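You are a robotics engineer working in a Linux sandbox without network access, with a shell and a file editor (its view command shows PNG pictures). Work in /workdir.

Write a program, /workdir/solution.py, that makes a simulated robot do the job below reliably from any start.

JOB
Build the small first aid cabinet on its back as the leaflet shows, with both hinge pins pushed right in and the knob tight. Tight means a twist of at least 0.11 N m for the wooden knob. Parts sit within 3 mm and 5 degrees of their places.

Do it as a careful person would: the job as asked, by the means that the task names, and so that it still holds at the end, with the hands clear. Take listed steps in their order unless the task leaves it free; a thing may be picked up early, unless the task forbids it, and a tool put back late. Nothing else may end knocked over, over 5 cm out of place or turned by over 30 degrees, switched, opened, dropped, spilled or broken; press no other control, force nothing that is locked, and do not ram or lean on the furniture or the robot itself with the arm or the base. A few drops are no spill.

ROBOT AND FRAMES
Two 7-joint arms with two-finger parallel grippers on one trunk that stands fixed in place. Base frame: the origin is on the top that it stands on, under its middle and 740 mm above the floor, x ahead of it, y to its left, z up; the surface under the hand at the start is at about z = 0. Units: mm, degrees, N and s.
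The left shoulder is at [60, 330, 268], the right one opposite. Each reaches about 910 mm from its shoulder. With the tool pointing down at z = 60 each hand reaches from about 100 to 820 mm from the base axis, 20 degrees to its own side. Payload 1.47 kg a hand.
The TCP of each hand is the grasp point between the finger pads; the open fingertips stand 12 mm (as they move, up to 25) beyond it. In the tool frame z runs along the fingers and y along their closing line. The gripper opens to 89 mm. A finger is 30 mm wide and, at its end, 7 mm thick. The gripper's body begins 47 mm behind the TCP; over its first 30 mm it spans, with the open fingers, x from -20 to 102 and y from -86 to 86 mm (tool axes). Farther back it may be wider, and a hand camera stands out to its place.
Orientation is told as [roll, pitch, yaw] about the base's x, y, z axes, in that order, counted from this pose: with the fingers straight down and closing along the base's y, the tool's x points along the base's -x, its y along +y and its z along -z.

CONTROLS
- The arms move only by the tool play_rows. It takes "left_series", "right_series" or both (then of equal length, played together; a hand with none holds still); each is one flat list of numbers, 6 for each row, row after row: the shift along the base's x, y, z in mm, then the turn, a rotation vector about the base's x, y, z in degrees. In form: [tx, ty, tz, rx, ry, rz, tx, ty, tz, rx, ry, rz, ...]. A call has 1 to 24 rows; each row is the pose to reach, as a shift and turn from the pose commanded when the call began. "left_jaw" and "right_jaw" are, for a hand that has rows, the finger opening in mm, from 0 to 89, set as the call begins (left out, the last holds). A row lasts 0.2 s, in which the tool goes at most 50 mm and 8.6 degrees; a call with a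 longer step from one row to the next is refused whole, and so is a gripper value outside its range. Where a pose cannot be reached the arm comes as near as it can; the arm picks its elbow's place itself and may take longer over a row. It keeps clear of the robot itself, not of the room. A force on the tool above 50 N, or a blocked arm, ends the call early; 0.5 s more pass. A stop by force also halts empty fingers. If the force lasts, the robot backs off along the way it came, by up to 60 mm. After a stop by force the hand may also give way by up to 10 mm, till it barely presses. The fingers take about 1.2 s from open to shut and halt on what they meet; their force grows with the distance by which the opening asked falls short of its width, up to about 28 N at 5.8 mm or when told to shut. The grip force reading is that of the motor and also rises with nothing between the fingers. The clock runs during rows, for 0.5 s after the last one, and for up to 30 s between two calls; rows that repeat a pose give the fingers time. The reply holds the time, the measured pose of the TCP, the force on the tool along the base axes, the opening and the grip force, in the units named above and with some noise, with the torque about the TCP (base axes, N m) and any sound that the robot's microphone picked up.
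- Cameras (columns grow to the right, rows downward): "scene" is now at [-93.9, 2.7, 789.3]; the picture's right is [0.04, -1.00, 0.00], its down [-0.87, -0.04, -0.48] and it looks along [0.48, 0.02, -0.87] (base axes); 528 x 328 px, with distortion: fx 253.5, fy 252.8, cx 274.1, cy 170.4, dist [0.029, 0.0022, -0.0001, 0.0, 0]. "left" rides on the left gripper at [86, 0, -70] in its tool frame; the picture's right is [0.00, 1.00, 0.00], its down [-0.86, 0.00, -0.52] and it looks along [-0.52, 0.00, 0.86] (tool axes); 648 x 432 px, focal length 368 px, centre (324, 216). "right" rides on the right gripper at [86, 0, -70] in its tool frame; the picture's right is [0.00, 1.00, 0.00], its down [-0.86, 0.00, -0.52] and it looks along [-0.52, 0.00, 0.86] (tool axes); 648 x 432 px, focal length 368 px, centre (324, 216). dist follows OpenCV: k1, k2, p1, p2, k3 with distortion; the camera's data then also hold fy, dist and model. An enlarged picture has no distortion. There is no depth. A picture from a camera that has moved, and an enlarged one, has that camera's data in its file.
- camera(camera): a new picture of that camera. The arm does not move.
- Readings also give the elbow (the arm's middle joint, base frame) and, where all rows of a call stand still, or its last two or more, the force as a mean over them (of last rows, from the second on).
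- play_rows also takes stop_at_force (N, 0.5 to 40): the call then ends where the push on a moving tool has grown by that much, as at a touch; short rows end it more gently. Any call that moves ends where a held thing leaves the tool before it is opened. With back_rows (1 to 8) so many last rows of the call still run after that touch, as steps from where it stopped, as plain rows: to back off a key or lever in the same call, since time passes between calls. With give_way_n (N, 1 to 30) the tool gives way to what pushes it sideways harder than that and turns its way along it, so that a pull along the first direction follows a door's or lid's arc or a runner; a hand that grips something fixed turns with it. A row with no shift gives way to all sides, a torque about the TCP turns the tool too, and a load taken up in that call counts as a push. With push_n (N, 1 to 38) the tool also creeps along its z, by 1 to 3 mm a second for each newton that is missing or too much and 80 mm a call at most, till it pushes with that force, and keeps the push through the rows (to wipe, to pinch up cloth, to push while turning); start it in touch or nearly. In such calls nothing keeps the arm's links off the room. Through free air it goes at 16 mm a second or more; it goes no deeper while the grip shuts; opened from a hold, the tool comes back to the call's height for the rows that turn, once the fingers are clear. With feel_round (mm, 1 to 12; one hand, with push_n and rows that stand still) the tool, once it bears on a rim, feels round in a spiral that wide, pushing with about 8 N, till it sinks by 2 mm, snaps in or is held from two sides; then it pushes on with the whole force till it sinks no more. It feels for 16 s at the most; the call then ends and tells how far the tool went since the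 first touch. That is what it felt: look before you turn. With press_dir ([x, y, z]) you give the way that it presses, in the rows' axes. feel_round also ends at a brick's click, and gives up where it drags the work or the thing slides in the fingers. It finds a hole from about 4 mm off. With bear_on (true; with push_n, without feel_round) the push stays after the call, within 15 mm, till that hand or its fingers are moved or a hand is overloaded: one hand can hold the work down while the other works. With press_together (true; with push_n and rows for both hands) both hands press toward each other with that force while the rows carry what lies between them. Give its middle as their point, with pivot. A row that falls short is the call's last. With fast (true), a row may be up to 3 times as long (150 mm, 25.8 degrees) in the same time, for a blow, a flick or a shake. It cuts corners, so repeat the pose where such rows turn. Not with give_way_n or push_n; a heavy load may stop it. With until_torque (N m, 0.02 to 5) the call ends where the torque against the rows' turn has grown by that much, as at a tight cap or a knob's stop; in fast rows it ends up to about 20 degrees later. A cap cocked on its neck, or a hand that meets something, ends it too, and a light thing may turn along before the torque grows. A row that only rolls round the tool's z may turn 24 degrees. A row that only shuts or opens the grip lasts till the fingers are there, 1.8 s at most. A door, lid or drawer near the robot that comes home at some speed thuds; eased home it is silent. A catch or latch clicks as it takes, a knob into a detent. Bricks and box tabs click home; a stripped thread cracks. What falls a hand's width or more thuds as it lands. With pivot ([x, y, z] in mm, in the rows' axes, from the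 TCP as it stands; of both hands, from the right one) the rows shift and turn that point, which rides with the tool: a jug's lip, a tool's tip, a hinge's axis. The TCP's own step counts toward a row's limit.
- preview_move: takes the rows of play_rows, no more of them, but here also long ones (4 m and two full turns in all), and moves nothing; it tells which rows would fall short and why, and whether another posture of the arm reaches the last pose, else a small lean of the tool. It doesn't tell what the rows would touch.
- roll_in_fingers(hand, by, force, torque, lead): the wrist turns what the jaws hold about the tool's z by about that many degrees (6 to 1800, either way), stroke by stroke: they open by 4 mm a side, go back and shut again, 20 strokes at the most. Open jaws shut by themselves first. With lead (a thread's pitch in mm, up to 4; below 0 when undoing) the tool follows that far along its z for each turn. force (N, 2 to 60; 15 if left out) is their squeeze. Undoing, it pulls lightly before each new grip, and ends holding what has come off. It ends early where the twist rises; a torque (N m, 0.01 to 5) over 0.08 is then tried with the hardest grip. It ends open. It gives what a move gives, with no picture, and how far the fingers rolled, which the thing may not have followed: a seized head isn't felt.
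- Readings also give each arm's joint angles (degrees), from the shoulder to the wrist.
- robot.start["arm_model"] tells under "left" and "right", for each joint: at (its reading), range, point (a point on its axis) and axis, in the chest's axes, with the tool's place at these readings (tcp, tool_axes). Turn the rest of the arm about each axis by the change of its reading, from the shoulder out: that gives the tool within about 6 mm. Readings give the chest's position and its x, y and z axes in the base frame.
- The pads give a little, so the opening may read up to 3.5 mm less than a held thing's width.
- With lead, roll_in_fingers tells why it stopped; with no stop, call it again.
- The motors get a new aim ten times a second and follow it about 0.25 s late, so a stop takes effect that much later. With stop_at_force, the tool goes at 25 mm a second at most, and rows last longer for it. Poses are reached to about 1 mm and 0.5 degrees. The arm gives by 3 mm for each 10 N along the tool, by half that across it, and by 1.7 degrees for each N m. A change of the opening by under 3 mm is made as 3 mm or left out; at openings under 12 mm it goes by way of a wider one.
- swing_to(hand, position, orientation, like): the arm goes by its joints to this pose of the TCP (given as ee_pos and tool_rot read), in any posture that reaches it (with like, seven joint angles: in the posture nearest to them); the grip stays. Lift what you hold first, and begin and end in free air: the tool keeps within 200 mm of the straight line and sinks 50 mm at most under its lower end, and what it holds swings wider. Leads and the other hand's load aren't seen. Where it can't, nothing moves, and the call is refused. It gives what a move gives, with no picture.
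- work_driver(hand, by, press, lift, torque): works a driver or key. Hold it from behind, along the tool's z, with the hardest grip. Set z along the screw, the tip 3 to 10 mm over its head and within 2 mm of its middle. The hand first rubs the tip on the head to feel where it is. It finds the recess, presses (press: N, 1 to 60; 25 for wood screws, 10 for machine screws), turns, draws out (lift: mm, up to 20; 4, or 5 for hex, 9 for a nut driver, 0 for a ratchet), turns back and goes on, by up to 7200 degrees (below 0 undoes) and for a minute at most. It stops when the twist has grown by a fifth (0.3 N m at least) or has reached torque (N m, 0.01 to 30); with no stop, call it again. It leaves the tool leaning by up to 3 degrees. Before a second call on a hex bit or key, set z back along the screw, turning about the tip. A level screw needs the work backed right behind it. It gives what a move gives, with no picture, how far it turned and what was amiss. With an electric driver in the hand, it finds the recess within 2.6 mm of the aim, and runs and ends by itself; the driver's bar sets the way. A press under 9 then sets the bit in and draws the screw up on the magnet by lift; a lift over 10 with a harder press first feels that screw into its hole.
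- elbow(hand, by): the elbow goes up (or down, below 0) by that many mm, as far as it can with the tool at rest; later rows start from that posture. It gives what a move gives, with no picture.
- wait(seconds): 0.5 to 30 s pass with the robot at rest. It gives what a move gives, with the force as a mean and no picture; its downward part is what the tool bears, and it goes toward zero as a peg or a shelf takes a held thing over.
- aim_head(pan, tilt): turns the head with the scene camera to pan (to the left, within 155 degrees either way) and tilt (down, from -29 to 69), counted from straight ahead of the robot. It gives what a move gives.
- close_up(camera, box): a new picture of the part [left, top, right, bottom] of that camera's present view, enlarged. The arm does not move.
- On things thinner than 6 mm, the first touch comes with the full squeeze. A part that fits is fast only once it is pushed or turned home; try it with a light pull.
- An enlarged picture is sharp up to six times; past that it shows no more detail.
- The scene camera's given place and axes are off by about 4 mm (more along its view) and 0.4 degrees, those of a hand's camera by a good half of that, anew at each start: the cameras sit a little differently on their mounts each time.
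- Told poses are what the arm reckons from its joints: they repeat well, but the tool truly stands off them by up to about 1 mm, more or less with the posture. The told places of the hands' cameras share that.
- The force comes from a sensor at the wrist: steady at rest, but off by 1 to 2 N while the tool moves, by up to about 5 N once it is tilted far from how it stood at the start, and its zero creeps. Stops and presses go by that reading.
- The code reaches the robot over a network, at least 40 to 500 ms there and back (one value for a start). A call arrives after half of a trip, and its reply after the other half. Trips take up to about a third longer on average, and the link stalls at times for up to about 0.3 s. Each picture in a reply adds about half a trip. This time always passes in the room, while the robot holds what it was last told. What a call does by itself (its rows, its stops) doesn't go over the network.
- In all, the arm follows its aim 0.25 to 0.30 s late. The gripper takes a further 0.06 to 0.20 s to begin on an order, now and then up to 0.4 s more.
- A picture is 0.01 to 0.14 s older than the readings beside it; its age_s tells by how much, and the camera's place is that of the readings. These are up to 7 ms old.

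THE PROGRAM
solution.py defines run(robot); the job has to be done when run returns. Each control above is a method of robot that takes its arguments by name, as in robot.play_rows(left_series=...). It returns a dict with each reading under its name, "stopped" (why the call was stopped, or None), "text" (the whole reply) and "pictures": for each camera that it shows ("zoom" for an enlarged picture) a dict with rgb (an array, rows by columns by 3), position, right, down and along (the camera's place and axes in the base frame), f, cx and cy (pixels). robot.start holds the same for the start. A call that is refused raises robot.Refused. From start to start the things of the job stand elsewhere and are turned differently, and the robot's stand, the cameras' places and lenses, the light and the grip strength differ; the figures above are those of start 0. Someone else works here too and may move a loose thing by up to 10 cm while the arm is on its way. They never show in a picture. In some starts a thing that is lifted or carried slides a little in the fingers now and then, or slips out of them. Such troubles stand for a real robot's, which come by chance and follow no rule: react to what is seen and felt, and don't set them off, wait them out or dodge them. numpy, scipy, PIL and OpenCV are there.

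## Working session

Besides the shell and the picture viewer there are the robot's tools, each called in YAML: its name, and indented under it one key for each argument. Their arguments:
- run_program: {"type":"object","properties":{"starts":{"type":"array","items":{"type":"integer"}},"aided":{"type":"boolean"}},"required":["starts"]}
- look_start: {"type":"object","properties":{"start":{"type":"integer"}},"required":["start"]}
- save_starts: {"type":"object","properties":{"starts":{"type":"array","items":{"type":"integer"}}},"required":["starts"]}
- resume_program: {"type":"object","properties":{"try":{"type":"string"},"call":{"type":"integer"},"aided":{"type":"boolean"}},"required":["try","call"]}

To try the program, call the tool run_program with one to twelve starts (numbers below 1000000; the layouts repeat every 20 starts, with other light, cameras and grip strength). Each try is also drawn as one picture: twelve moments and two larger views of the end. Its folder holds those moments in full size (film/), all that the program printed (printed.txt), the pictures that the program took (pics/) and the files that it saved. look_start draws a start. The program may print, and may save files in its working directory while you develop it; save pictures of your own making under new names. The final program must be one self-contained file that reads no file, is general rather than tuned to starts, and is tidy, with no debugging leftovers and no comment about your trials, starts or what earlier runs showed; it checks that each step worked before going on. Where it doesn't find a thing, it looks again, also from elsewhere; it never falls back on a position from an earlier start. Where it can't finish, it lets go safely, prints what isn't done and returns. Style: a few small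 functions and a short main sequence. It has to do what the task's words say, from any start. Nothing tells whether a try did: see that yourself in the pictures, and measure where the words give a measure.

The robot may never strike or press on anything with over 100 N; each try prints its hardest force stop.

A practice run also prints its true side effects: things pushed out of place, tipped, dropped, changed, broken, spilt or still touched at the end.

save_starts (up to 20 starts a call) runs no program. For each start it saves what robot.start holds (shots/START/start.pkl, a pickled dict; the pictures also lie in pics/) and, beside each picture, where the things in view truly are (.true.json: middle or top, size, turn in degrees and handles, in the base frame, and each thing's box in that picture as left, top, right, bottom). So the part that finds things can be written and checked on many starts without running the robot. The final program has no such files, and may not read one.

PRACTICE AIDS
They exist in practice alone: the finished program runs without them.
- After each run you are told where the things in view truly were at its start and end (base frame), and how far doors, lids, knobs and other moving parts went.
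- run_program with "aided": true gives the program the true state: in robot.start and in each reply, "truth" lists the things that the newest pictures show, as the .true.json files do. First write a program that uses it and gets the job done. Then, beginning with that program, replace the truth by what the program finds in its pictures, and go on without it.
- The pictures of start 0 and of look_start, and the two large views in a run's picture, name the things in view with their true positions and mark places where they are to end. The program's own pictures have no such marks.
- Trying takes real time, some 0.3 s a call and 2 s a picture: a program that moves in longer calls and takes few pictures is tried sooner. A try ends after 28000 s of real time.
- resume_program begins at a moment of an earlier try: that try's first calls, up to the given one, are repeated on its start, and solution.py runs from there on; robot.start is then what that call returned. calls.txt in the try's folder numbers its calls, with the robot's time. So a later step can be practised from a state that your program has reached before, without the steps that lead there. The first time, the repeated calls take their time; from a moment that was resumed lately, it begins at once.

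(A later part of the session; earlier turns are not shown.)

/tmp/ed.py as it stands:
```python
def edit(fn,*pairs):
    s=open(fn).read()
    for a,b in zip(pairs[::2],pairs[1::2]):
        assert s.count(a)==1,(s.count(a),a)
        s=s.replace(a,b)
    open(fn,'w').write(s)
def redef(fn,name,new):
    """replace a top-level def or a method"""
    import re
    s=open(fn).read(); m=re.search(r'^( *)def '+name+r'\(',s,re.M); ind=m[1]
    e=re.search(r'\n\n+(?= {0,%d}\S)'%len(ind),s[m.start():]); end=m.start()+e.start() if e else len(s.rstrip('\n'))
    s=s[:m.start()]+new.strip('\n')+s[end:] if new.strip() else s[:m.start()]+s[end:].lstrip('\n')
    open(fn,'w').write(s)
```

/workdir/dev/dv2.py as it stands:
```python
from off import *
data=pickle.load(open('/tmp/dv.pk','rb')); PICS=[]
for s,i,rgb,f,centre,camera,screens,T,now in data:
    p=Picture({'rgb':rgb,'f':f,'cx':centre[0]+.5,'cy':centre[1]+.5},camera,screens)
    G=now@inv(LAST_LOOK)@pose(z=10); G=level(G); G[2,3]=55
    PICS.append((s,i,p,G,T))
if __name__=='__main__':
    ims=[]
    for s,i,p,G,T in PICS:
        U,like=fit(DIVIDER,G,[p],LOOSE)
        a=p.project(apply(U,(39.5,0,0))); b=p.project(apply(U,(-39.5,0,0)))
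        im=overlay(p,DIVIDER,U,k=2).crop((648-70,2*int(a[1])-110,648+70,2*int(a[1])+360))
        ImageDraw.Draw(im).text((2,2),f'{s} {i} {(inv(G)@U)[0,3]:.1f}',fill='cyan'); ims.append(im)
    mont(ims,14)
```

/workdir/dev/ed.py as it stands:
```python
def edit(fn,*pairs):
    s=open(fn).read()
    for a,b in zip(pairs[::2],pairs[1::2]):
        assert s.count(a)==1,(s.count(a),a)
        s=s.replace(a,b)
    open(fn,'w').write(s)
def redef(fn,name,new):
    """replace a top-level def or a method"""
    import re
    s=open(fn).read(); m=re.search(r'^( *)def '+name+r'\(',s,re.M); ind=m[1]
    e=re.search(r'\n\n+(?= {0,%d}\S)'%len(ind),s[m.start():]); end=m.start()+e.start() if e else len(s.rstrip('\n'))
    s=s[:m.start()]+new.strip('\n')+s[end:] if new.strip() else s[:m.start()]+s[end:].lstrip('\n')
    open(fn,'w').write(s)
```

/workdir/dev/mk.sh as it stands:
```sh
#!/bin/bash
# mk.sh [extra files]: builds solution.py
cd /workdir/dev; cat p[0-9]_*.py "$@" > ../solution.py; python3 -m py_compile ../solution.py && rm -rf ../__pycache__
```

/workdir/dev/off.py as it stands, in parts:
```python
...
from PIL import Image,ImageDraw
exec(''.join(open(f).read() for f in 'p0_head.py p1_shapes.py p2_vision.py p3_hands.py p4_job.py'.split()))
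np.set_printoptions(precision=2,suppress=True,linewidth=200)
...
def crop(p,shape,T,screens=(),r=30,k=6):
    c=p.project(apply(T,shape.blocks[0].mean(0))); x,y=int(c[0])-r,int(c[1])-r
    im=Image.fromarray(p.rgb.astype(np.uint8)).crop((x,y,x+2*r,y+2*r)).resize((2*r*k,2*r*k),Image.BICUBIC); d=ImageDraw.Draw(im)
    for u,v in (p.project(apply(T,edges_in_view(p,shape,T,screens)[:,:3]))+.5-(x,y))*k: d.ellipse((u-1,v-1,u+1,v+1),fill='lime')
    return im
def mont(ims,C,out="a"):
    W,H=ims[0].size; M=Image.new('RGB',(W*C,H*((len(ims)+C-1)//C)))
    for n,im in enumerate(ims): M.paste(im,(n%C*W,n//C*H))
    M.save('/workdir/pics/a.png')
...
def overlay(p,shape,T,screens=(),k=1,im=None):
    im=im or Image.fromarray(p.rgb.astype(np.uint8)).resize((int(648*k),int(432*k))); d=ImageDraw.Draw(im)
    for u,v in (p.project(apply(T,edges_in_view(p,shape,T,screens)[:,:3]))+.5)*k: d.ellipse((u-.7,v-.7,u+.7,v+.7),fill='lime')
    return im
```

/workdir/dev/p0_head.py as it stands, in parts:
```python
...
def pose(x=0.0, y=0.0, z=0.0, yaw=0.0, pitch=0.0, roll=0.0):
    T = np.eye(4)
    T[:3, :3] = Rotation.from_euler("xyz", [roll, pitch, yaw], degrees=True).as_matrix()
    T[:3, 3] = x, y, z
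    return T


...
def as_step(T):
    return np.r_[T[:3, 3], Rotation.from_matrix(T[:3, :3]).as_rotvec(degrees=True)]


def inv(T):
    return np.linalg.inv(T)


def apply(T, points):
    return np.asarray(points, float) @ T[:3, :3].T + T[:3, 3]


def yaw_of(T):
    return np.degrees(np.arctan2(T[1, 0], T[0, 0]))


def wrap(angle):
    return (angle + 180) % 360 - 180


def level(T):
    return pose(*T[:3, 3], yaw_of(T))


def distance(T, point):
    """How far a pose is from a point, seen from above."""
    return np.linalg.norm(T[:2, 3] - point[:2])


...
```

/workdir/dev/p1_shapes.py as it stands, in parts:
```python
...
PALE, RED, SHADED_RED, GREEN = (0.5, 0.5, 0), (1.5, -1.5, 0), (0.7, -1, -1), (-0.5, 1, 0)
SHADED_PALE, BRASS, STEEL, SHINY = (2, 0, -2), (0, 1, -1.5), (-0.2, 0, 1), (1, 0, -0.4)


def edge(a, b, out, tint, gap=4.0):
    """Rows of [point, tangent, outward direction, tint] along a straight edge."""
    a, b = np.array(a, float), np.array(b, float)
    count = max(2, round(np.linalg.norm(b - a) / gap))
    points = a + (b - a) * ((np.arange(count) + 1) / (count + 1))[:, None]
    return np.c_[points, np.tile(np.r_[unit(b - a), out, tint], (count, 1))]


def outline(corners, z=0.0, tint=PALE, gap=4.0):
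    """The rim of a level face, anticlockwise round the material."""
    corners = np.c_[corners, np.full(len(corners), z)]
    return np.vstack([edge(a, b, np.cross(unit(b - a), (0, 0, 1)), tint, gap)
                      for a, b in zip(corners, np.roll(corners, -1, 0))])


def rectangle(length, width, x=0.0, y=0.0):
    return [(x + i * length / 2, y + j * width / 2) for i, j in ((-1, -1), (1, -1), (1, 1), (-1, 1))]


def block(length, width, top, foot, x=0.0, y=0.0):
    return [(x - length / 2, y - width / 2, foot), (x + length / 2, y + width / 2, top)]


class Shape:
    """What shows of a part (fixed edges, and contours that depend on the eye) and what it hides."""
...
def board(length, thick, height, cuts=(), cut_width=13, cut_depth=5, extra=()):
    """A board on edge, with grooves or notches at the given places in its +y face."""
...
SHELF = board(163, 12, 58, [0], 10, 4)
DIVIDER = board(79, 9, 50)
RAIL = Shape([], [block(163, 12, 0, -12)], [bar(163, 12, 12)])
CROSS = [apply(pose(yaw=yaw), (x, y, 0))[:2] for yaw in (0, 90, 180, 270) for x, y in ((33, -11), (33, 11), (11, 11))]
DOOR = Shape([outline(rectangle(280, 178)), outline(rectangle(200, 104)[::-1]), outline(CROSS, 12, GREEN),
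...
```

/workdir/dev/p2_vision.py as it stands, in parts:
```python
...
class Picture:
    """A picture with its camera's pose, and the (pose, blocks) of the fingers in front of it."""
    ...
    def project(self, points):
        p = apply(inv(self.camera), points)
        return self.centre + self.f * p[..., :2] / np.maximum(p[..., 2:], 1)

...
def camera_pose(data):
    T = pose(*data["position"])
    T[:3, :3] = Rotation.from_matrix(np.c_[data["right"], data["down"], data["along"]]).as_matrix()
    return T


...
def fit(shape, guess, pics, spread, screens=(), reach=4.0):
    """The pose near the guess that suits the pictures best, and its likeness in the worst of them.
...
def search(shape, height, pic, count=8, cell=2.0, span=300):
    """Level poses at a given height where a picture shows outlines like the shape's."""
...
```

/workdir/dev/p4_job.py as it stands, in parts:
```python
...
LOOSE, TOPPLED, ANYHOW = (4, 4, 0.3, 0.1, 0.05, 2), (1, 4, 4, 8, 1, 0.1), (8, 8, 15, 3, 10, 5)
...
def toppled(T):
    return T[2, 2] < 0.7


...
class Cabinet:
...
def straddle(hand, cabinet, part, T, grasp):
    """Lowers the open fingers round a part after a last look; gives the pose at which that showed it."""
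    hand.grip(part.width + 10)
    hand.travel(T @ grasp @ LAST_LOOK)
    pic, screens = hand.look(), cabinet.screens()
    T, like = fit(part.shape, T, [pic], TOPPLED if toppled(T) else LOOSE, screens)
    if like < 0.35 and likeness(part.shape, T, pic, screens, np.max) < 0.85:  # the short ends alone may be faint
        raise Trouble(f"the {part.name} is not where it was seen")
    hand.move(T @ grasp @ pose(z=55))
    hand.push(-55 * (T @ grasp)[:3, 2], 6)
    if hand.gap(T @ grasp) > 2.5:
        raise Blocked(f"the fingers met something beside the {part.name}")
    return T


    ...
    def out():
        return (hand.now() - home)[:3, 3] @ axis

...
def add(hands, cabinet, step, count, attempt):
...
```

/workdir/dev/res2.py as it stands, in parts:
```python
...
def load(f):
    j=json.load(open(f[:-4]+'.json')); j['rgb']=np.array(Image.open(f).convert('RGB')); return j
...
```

View /workdir/pics/b.png

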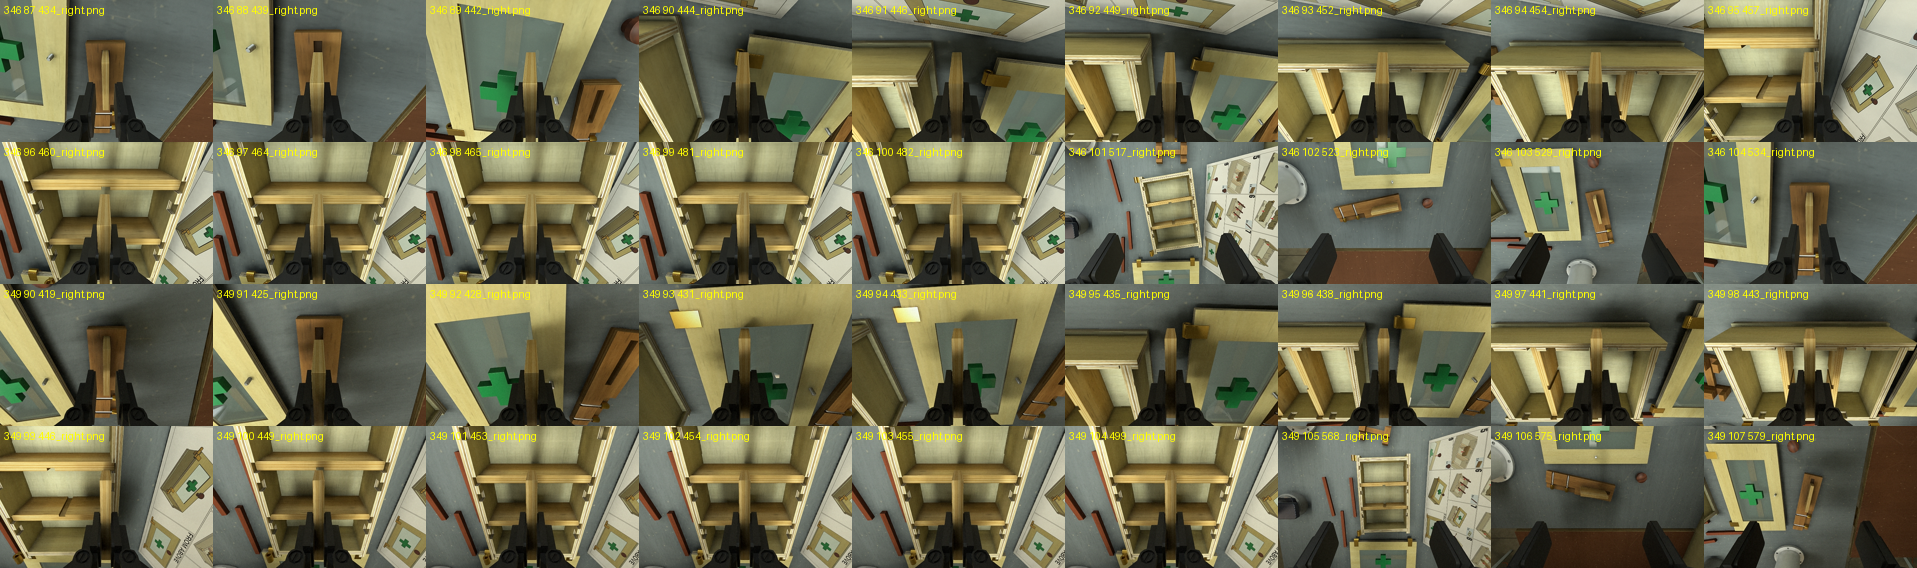

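View /workdir/pics/a.png

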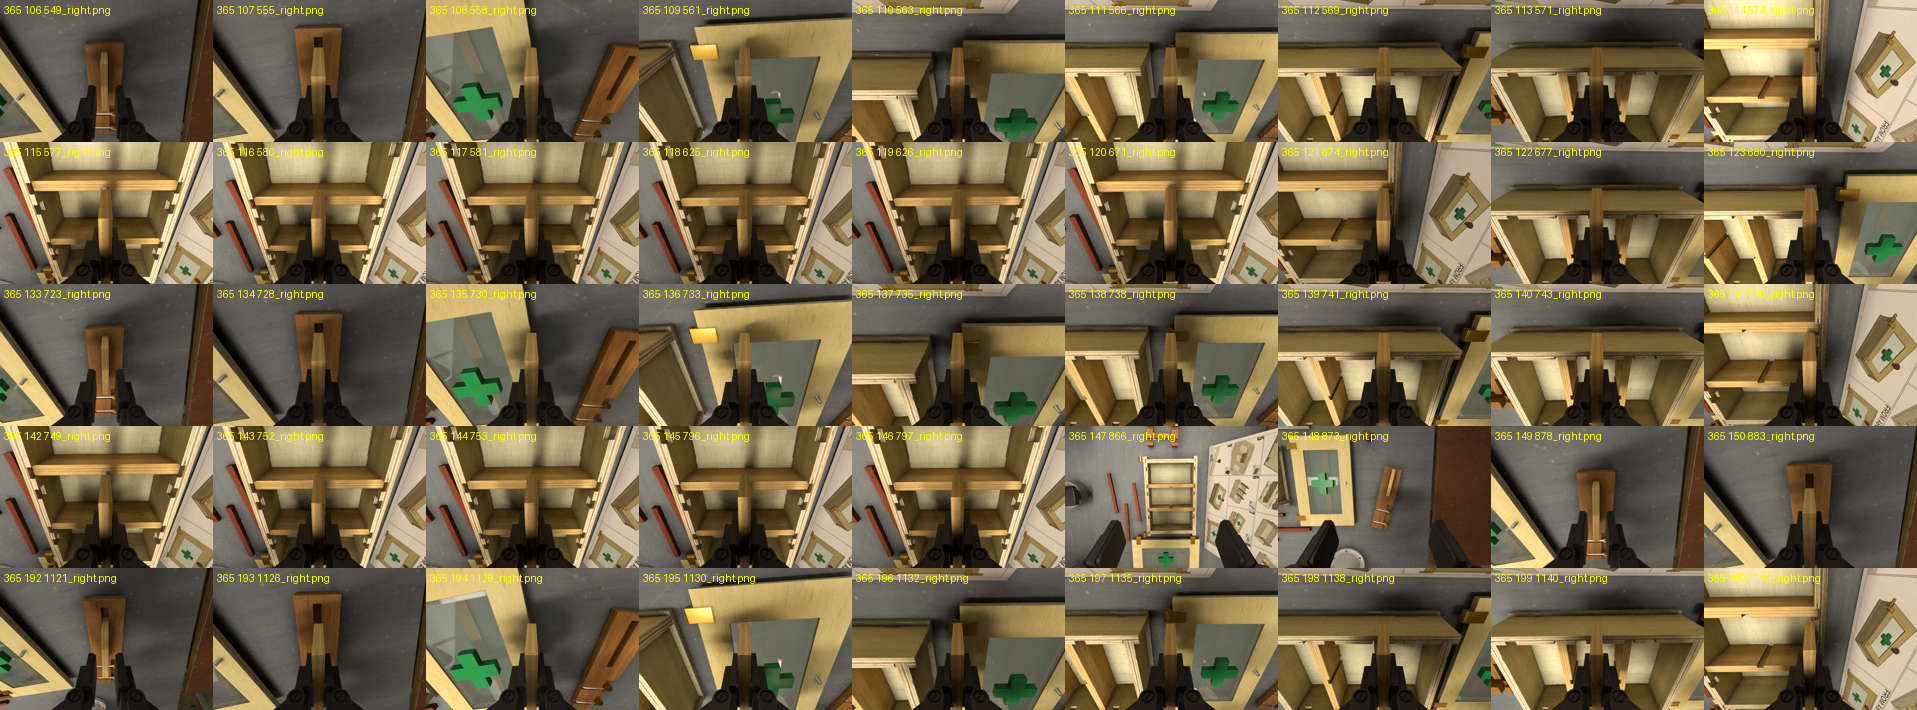

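```bash
cd /workdir/dev; cat > dv3.py <<'EOF'
from dv2 import *
import copy
def variant(tint,gap=3,alltint=False):
    rows=outline(rectangle(79,9),gap=3)
    ends=outline(rectangle(79,9),gap=gap,tint=tint)
    if alltint: rows[:,9:]=tint
    return Shape([rows[abs(rows[:,6])<.5],ends[abs(ends[:,6])>.5]],DIVIDER.blocks)
V={'pale':DIVIDER,'g1':variant((-0.7,1.4,-0.7)),'g2':variant((-1.2,2.7,-1.5)),'g3':variant((-1,2.7,-1.5)),'g4':variant((-1.5,4,-2.5),1.5),'g5':variant((-2,4,-2),1.5)}
ref={}
for s,i,p,G,T in PICS:
    U,_=fit(DIVIDER,G@pose(2.0*(i==106)-0),[p],LOOSE,reach=2); ref[s,i]=U
for name,sh in V.items():
    E=[];L=[]
    for s,i,p,G,T in PICS:
        if (s,i) in ((349,109),(365,149),(365,174),(365,192)): continue
        r=[fit(sh,ref[s,i]@pose(dx),[p],LOOSE) for dx in (-3.5,0,3.5)]
        E.append([(inv(ref[s,i])@U)[0,3] for U,l in r]); L.append(r[1][1])
    E=np.array(E); print(name,'median',np.median(E,0),'n>1.2',(abs(E)>1.2).sum(0),'max',abs(E).max(0),'like',np.percentile(L,[0,10,50]),flush=True)
EOF
time python3 dv3.py
```

```text
pale median [-0.04  0.01  0.06] n>1.2 [ 1  1 12] max [3.68 4.24 8.5 ] like [0.26 0.46 0.55]
g1 median [-0.06  0.05  0.16] n>1.2 [1 2 3] max [3.59 3.13 3.5 ] like [0.18 0.21 0.25]
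g2 median [-0.01  0.04  0.1 ] n>1.2 [2 3 3] max [3.61 3.51 3.38] like [0.33 0.41 0.46]
g3 median [0.01 0.09 0.44] n>1.2 [ 2  3 11] max [3.64 4.31 8.75] like [0.38 0.46 0.46]
g4 median [0.01 0.05 0.48] n>1.2 [ 2  2 11] max [3.61 1.45 6.44] like [0.46 0.48 0.49]
g5 median [-0.03 -0.    0.13] n>1.2 [3 3 4] max [3.56 3.5  3.81] like [0.47 0.48 0.48]
real	0m6.406s
user	0m6.472s
sys	0m0.096s
```

```bash
cd /workdir/dev; cat > dv4.py <<'EOF'
from dv2 import *
def variant(tint,gap=3,alltint=False):
    rows=outline(rectangle(79,9),gap=3)
    ends=outline(rectangle(79,9),gap=gap,tint=tint)
    if alltint: rows[:,9:]=tint
    return Shape([rows[abs(rows[:,6])<.5],ends[abs(ends[:,6])>.5]],DIVIDER.blocks)
ref={}
for s,i,p,G,T in PICS:
    U,_=fit(DIVIDER,G@pose(-1.5 if (s,i)!=(365,106) else 0.5),[p],LOOSE,reach=1.5); ref[s,i]=U
g2=variant((-1.2,2.7,-1.5))
ims=[]
for s,i,p,G,T in PICS:
    a=[round(float((inv(ref[s,i])@fit(sh,ref[s,i]@pose(dx),[p],LOOSE)[0])[0,3]),1) for sh in (DIVIDER,g2) for dx in (-3.5,0,3.5)]
    if np.abs(a).max()>1.2: print(s,i,round(float((inv(G)@ref[s,i])[0,3]),1),a)
    if s in (365,349,346,344,351,367):
        U=ref[s,i]; im=overlay(p,DIVIDER,U,k=2.5); a=p.project(apply(U,(0,0,0)))
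        im=im.crop((810-70,330,810+70,1000)); ImageDraw.Draw(im).text((2,2),f'{s} {i}',fill='cyan'); ims.append(im)
mont(ims,12)
EOF
time python3 dv4.py
```

```text
343 91 -1.3 [-0.1, 0.0, 8.5, -0.0, 0.0, 0.1]
344 90 -1.5 [-2.5, 2.0, 2.0, -5.1, 3.4, 3.6]
350 89 -0.5 [-0.1, 0.2, 7.0, 0.4, 0.4, 0.5]
354 89 -1.7 [-0.0, 0.0, 8.0, -0.1, -0.0, 0.1]
358 87 -0.5 [-0.3, -0.0, 6.7, -0.2, -0.1, -0.0]
367 88 -1.6 [-0.0, 0.0, 8.0, -0.1, -0.1, 0.0]
377 91 -1.5 [-0.1, -0.0, 7.7, 0.1, 0.1, 0.2]
361 90 -0.6 [0.0, 0.0, 0.0, 1.1, 1.2, 1.3]
363 89 -2.5 [-0.0, 0.0, 7.8, -0.0, 0.1, 0.1]
365 106 0.5 [-3.5, 4.4, 4.5, -3.4, -3.3, 0.4]
365 133 -2.0 [-0.1, 0.0, 7.9, 0.2, 0.3, 0.4]
365 149 -1.9 [-2.0, -2.0, 2.7, -2.9, 0.6, 5.3]
365 174 -2.9 [-0.1, -0.0, 0.1, -7.0, -0.4, 4.2]
365 192 -2.1 [-0.1, -0.0, 0.1, -3.0, -1.1, 4.8]
366 87 0.1 [-0.0, 0.0, 8.2, -0.3, -0.3, -0.2]
399 92 -2.4 [-0.0, 0.0, 8.2, -0.1, 0.0, 0.1]
real	0m3.479s
user	0m3.554s
sys	0m0.106s
```

View /workdir/pics/a.png

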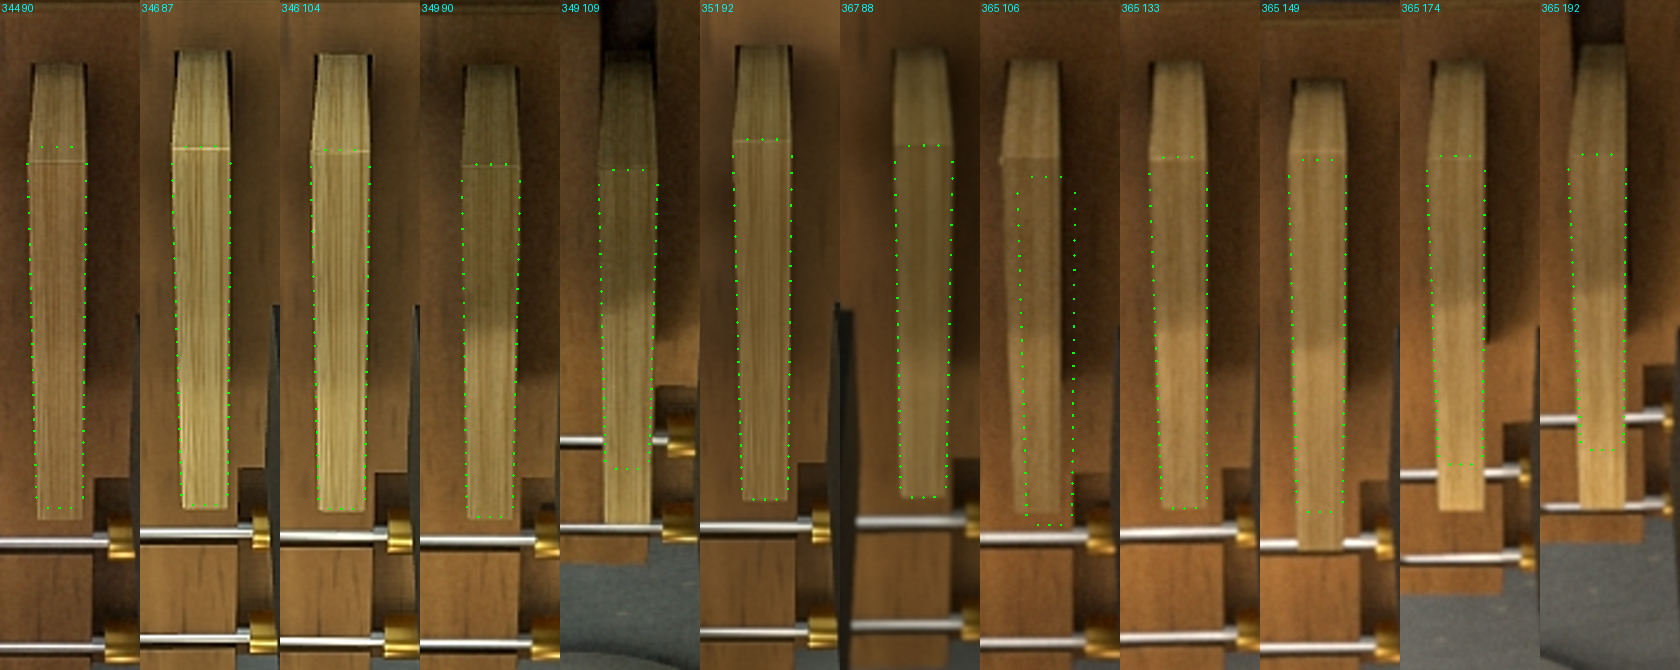

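```bash
cd /workdir/dev; cat > dv5.py <<'EOF'
from dv2 import *
def variant(tint,gap=3,alltint=False):
    rows=outline(rectangle(79,9),gap=3)
    ends=outline(rectangle(79,9),gap=gap,tint=tint)
    if alltint: rows[:,9:]=tint
    return Shape([rows[abs(rows[:,6])<.5],ends[abs(ends[:,6])>.5]],DIVIDER.blocks)
g2=variant((-1.2,2.7,-1.5)); g3=variant((-1.2,2.7,-1.5),alltint=True)
tool=np.diag([-1.,1,-1,1]); told=np.eye(4); told[:3,3]=86,0,-70
told[:3,:3]=np.c_[[0,1,0],[-np.cos(np.radians(31)),0,-np.sin(np.radians(31))],[-np.sin(np.radians(31)),0,np.cos(np.radians(31))]]
seen=set()
for (s,i,p,G,T),row in zip(PICS,data):
    if s in seen: continue
    seen.add(s); mount=inv(row[8])@p.camera
    d=[d for d in glob.glob(f'/workdir/runs/*_start{s}') if d.split('/')[-1][:3] in ('094','095','100')][0]
    fs=sorted(glob.glob(d+'/pics/*.png'),key=lambda f:int(os.path.basename(f).split('_')[0]))
    f=fs[i-1]; j=json.load(open(f[:-4]+'.json')); j['rgb']=np.array(Image.open(f).convert('RGB'))
    now=camera_pose(j)@inv(tool@told); h=44.4
    q=Picture(j,now@mount,[(now,np.array([block(34,18,47,-14,0,k*(h+8)) for k in (-1,1)]+[block(36,28,47,8,0,k*(h+13)) for k in (-1,1)]))])
    R,_=fit(g2,G@pose(-1),[p],LOOSE); out=[]
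    for sh in (DIVIDER,g2,g3):
        fits=sorted((fit(sh,g,[q],LOOSE) for g in search(sh,55,q)),key=lambda f:-f[1])
        good=[f for f in fits if distance(f[0],R[:3,3])<10]; bad=[f[1] for f in fits if distance(f[0],R[:3,3])>=10]
        if good:
            U=good[0][0]; U=U@pose(yaw=180*(abs(wrap(yaw_of(U)-yaw_of(R)))>90)); V,l2=fit(sh,level(U),[p],LOOSE)
            out.append(f'{good[0][1]:.2f}/{max(bad):.2f} dx {(inv(R)@U)[0,3]:5.1f} -> {(inv(R)@V)[0,3]:4.1f},{(inv(R)@V)[1,3]:4.1f} l {l2:.2f}')
        else: out.append('none')
    print(s,' | '.join(out),flush=True)
EOF
time python3 dv5.py
```

```text
340 0.92/0.56 dx  -0.2 -> -0.7, 0.0 l 0.91 | 0.91/0.51 dx  -0.2 ->  0.0, 0.0 l 0.51 | 0.91/0.51 dx  -0.2 ->  0.0, 0.0 l 0.51
341 0.92/0.52 dx   0.4 ->  0.1,-0.0 l 0.92 | 0.92/0.49 dx   0.3 -> -0.0,-0.0 l 0.79 | 0.92/0.49 dx   0.3 -> -0.0, 0.0 l 0.79
342 0.92/0.49 dx  -0.7 -> -0.9,-0.0 l 0.82 | 0.86/0.49 dx  -0.8 -> -0.0,-0.0 l 0.46 | 0.86/0.49 dx  -0.8 ->  0.0, 0.1 l 0.46
343 0.92/0.51 dx   0.5 -> -0.0, 0.0 l 0.46 | 0.92/0.51 dx   0.6 ->  0.0, 0.0 l 0.44 | 0.89/0.50 dx   0.6 ->  0.0, 0.0 l 0.44
344 0.92/0.56 dx  -1.3 -> -1.4,-0.0 l 0.31 | 0.85/0.48 dx  -1.2 ->  0.1,-0.0 l 0.39 | 0.51/0.48 dx  -1.2 ->  0.0, 0.0 l 0.39
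345 0.92/0.49 dx   1.4 ->  1.0, 0.0 l 0.92 | 0.86/0.48 dx   1.4 ->  0.0, 0.0 l 0.51 | 0.62/0.48 dx   1.4 ->  0.0, 0.1 l 0.51
346 0.92/0.51 dx  -0.8 -> -1.0, 0.0 l 0.49 | 0.92/0.50 dx  -0.8 ->  0.0, 0.0 l 0.46 | 0.92/0.51 dx  -0.8 ->  0.0, 0.0 l 0.46
347 0.92/0.53 dx   0.4 ->  0.2,-0.0 l 0.92 | 0.92/0.50 dx   0.4 ->  0.0,-0.0 l 0.62 | 0.92/0.52 dx   0.4 ->  0.0, 0.1 l 0.63
348 0.92/0.58 dx  -0.6 -> -0.8,-0.0 l 0.80 | 0.91/0.51 dx  -0.6 ->  0.0,-0.0 l 0.49 | 0.85/0.51 dx  -0.6 ->  0.0, 0.0 l 0.49
349 0.92/0.51 dx  -0.1 -> -0.7, 0.0 l 0.59 | 0.92/0.51 dx  -0.0 ->  0.0, 0.0 l 0.48 | 0.92/0.52 dx  -0.0 ->  0.0, 0.0 l 0.48
357 0.92/0.50 dx  -0.6 -> -0.6,-0.0 l 0.58 | 0.83/0.46 dx  -0.6 ->  0.0, 0.0 l 0.45 | 0.53/0.46 dx  -0.6 ->  0.0, 0.0 l 0.45
359 0.92/0.58 dx   0.2 -> -0.4,-0.0 l 0.46 | 0.88/0.47 dx   0.2 ->  0.0,-0.0 l 0.46 | 0.82/0.48 dx   0.2 ->  0.0, 0.0 l 0.46
350 0.92/0.54 dx  -0.7 -> -0.3, 0.0 l 0.46 | 0.91/0.50 dx  -0.8 ->  0.0,-0.0 l 0.46 | 0.89/0.50 dx  -0.8 ->  0.0, 0.0 l 0.46
351 0.92/0.48 dx  -0.2 -> -0.4, 0.0 l 0.63 | 0.81/0.47 dx  -0.2 ->  0.0, 0.0 l 0.46 | 0.81/0.48 dx  -0.3 ->  0.0, 0.0 l 0.46
352 0.92/0.51 dx   1.7 ->  0.3,-0.0 l 0.89 | 0.90/0.51 dx   1.8 ->  0.0,-0.0 l 0.49 | 0.90/0.52 dx   1.8 ->  0.0, 0.1 l 0.50
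353 0.92/0.56 dx   0.7 ->  0.0, 0.0 l 0.92 | 0.92/0.50 dx   0.6 -> -0.0, 0.0 l 0.86 | 0.83/0.52 dx   0.7 -> -0.0, 0.0 l 0.86
354 0.92/0.50 dx   0.5 ->  0.0, 0.0 l 0.46 | 0.92/0.50 dx   0.5 ->  0.0, 0.0 l 0.46 | 0.92/0.50 dx   0.5 ->  0.0, 0.0 l 0.46
355 0.92/0.53 dx  -0.2 ->  0.3,-0.0 l 0.81 | 0.92/0.52 dx  -0.2 ->  0.0, 0.0 l 0.50 | 0.92/0.52 dx  -0.2 ->  0.0, 0.0 l 0.50
356 0.92/0.51 dx   0.5 ->  0.2, 0.0 l 0.77 | 0.92/0.51 dx   0.5 ->  0.0, 0.0 l 0.49 | 0.86/0.51 dx   0.5 ->  0.0, 0.0 l 0.49
358 0.92/0.56 dx  -1.0 ->  0.1, 0.0 l 0.52 | 0.92/0.50 dx  -1.1 -> -0.0,-0.0 l 0.46 | 0.88/0.51 dx  -1.1 ->  0.0, 0.0 l 0.46
367 0.92/0.56 dx   0.5 ->  0.1, 0.0 l 0.46 | 0.92/0.50 dx   0.5 ->  0.0, 0.0 l 0.41 | 0.92/0.51 dx   0.5 ->  0.0, 0.0 l 0.41
377 0.92/0.52 dx   0.6 -> -0.1,-0.0 l 0.64 | 0.92/0.52 dx   0.6 ->  0.0,-0.0 l 0.46 | 0.60/0.51 dx   0.6 ->  0.0, 0.0 l 0.46
379 0.92/0.55 dx  -0.4 -> -0.0, 0.0 l 0.92 | 0.92/0.51 dx  -0.4 -> -0.0, 0.0 l 0.89 | 0.78/0.51 dx  -0.4 -> -0.0, 0.1 l 0.89
380 0.92/0.51 dx  -1.4 -> -0.2, 0.0 l 0.46 | 0.90/0.51 dx  -1.4 -> -0.0,-0.0 l 0.46 | 0.90/0.52 dx  -1.4 ->  0.0, 0.0 l 0.46
360 0.92/0.50 dx   0.1 -> -0.5, 0.0 l 0.46 | 0.91/0.50 dx   0.1 ->  0.0, 0.0 l 0.41 | 0.91/0.51 dx   0.1 ->  0.0, 0.0 l 0.42
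361 0.92/0.54 dx  -0.9 -> -1.2,-0.0 l 0.27 | 0.86/0.51 dx  -0.9 ->  0.0, 0.0 l 0.40 | 0.75/0.51 dx  -0.9 ->  0.0, 0.0 l 0.40
362 0.92/0.53 dx  -0.8 -> -0.5,-0.0 l 0.74 | 0.86/0.48 dx  -0.8 ->  0.0,-0.0 l 0.49 | 0.75/0.48 dx  -0.8 ->  0.0, 0.1 l 0.48
363 0.92/0.51 dx   1.2 -> -0.0,-0.0 l 0.46 | 0.92/0.51 dx   1.3 ->  0.0,-0.0 l 0.46 | 0.89/0.51 dx   1.3 ->  0.0, 0.0 l 0.46
364 0.92/0.53 dx   0.0 ->  0.5, 0.0 l 0.89 | 0.74/0.48 dx  -0.2 -> -0.0,-0.0 l 0.53 | 0.74/0.48 dx  -0.2 -> -0.0, 0.1 l 0.53
365 0.92/0.52 dx   1.5 -> -0.1,-0.0 l 0.34 | 0.86/0.51 dx   1.4 -> -0.0, 0.0 l 0.38 | 0.71/0.51 dx   1.4 -> -0.1, 0.0 l 0.37
366 0.92/0.51 dx  -0.4 ->  0.3,-0.0 l 0.46 | 0.91/0.51 dx  -0.2 ->  0.0, 0.0 l 0.45 | 0.91/0.51 dx  -0.2 ->  0.0, 0.0 l 0.45
368 0.92/0.51 dx  -0.3 -> -0.6,-0.0 l 0.53 | 0.92/0.51 dx  -0.3 ->  0.0, 0.0 l 0.46 | 0.82/0.50 dx  -0.3 ->  0.0, 0.0 l 0.46
369 0.92/0.51 dx   0.3 ->  0.1, 0.0 l 0.92 | 0.92/0.51 dx   0.2 ->  0.0, 0.0 l 0.55 | 0.92/0.50 dx   0.2 -> -0.0, 0.1 l 0.55
373 0.82/0.50 dx  -1.8 -> -0.9,-0.0 l 0.80 | 0.82/0.48 dx  -1.9 -> -0.0,-0.0 l 0.52 | 0.57/0.48 dx  -1.9 ->  0.0, 0.0 l 0.52
387 0.92/0.50 dx   1.3 ->  0.1, 0.0 l 0.46 | 0.92/0.50 dx   1.3 ->  0.0,-0.0 l 0.46 | 0.92/0.50 dx   1.3 ->  0.0, 0.0 l 0.46
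399 0.92/0.48 dx   1.2 -> -0.0, 0.0 l 0.46 | 0.89/0.48 dx   1.1 ->  0.0, 0.0 l 0.44 | 0.74/0.49 dx   1.1 ->  0.0, 0.0 l 0.44
real	0m38.486s
user	0m48.959s
sys	0m0.831s
```

```bash
cd /workdir/dev; cat > dv6.py <<'EOF'
from dv2 import *
def ends(tint,gap): return [edge((39.5*s,-4.5,0),(39.5*s,4.5,0),(s,0,0),tint,gap) for s in (-1,1)]
rows=outline(rectangle(79,9),gap=3)
g2=Shape([rows[abs(rows[:,6])<.5],*ends((-1.2,2.7,-1.5),3)],DIVIDER.blocks)
V={'pale':DIVIDER,'g2':g2,'both3':Shape([rows,*ends((-1.2,2.7,-1.5),3)],DIVIDER.blocks),'both2':Shape([rows,*ends((-1.2,2.7,-1.5),2)],DIVIDER.blocks),'both1.5':Shape([rows,*ends((-1.2,2.7,-1.5),1.5)],DIVIDER.blocks),'both1':Shape([rows,*ends((-1.2,2.7,-1.5),1)],DIVIDER.blocks)}
PICS=[r for r in PICS if r[:2] not in ((349,109),(365,149),(365,174),(365,192))]
ref={}
for s,i,p,G,T in PICS:
    U,_=fit(g2,G@pose(-1),[p],LOOSE); ref[s,i]=fit(DIVIDER,U,[p],LOOSE,reach=1.5)[0]
for name,sh in V.items():
    E=[];L=[]
    for s,i,p,G,T in PICS:
        r=[fit(sh,ref[s,i]@pose(dx,dy),[p],LOOSE) for dx,dy in ((-3.5,1),(-2,-1),(0,0),(2,1),(3.5,-1),(5,0))]
        E.append([(inv(ref[s,i])@U)[0,3] for U,l in r]); L.append(r[2][1])
    E=np.array(E); print(name,'sd0',E[:,2].std().round(2),'n>1.5',(abs(E)>1.5).sum(0),'max',abs(E).max(0),'like',np.percentile(L,[0,10,50]),flush=True)
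EOF
time python3 dv6.py
```

```text
pale sd0 0.05 n>1.5 [ 0  0  0  0 12 38] max [0.61 0.39 0.19 0.11 8.52 9.37] like [0.26 0.45 0.56]
g2 sd0 0.47 n>1.5 [0 0 0 1 1 2] max [1.37 1.41 1.48 1.55 1.61 2.87] like [0.33 0.41 0.46]
both3 sd0 0.23 n>1.5 [ 0  0  0  0  4 35] max [0.57 1.34 1.37 1.41 7.97 8.75] like [0.29 0.45 0.51]
both2 sd0 0.25 n>1.5 [ 0  0  0  0  2 33] max [1.34 1.36 1.38 1.43 5.05 8.76] like [0.32 0.45 0.52]
both1.5 sd0 0.32 n>1.5 [ 0  0  0  0  0 25] max [1.37 1.38 1.41 1.43 1.45 8.21] like [0.36 0.45 0.51]
both1 sd0 0.37 n>1.5 [ 0  0  0  0  0 11] max [1.39 1.4  1.42 1.44 1.45 7.74] like [0.36 0.44 0.51]
real	0m13.763s
user	0m13.753s
sys	0m0.085s
```

```bash
cd /workdir/dev; cat > /tmp/e.py <<'EOF'
from ed import *
edit('p1_shapes.py',
'''DIVIDER = board(79, 9, 50)
''','''DIVIDER = board(79, 9, 50)
DIVIDER_BY_HUE = Shape([outline(rectangle(79, 9), tint=YELLOW, gap=3)], DIVIDER.blocks)
''',
'''SHADED_PALE, BRASS, STEEL, SHINY = (2, 0, -2), (0, 1, -1.5), (-0.2, 0, 1), (1, 0, -0.4)
''','''SHADED_PALE, YELLOW, BRASS, STEEL, SHINY = (2, 0, -2), (-1.2, 2.7, -1.5), (0, 1, -1.5), (-0.2, 0, 1), (1, 0, -0.4)
''')
edit('p4_job.py',
'''    T, like = fit(part.shape, T, [pic], TOPPLED if toppled(T) else LOOSE, screens)
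''','''    if part.shape is DIVIDER:  # the pins lie right behind it, and outshine its end
        T, _ = fit(DIVIDER_BY_HUE, T, [pic], LOOSE, screens)
    T, like = fit(part.shape, T, [pic], TOPPLED if toppled(T) else LOOSE, screens)
''')
EOF
PYTHONPATH=/tmp python3 /tmp/e.py; cat > dv7.py <<'EOF'
from dv2 import *
ref={}
E=[]
for s,i,p,G,T in PICS:
    U,_=fit(DIVIDER_BY_HUE,G@pose(-1),[p],LOOSE); R=fit(DIVIDER,U,[p],LOOSE,reach=1.5)[0]
    r=[fit(DIVIDER,fit(DIVIDER_BY_HUE,R@pose(dx,dy,0,yaw),[p],LOOSE)[0],[p],LOOSE) for dx,dy,yaw in ((-3.5,1,1),(-2,-2.5,0),(0,0,-1.5),(2,2.5,1),(3.5,-1,0),(5,0,0))]
    e=np.array([as_step(inv(R)@U)[[0,1,5]] for U,l in r]); E.append(e)
    if abs(e).max()>0.6: print(s,i,e[:,0],abs(e[:,1:]).max(0))
print(abs(np.array(E)).max(0).T)
EOF
time python3 dv7.py
```

```text
365 149 [-1.87 -1.86 -1.83 -1.81 11.06 11.06] [0.01 0.01]
365 174 [-8.33 -0.1  -0.05 -0.03  0.06  5.58] [0.01 0.04]
[[ 8.33  1.86  1.83  1.81 11.06 11.06]
 [ 0.01  0.    0.    0.    0.01  0.01]
 [ 0.04  0.02  0.02  0.02  0.02  0.02]]
real	0m5.641s
user	0m5.643s
sys	0m0.128s
```

```bash
cd /workdir/dev; ./mk.sh; awk 'length>120{print FILENAME": "FNR}' ../solution.py; mkdir -p old/v78; cp p[0-9]_*.py ../solution.py old/v78/; diff old/v77/solution.py ../solution.py
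```

```text
78c78
< SHADED_PALE, BRASS, STEEL, SHINY = (2, 0, -2), (0, 1, -1.5), (-0.2, 0, 1), (1, 0, -0.4)
---
> SHADED_PALE, YELLOW, BRASS, STEEL, SHINY = (2, 0, -2), (-1.2, 2.7, -1.5), (0, 1, -1.5), (-0.2, 0, 1), (1, 0, -0.4)
175a176
> DIVIDER_BY_HUE = Shape([outline(rectangle(79, 9), tint=YELLOW, gap=3)], DIVIDER.blocks)
628c629,632
<     """Whether what passes for an end board is as low as a shelf in the stand."""
---
>     """Whether what passes for a pin has no steel beside its head, or for an end board is as low as a shelf."""
>     if part.shape is PIN:
>         y, x = np.mgrid[-1.5:2:0.5, -13:-6]
>         return np.median(brass_at(pics[-1], T, x, y).min(0)) > -0.08
805a810,811
>     if part.shape is DIVIDER:  # the pins lie right behind it, and outshine its end
>         T, _ = fit(DIVIDER_BY_HUE, T, [pic], LOOSE, screens)
869c875
<     rises = (0, 20) if part.grasp[1] < -5 else (0,)
---
>     rises = (0, 20) if part.grasp[1] < -5 else (0, 2) if part.shape is PIN else (0,)
```

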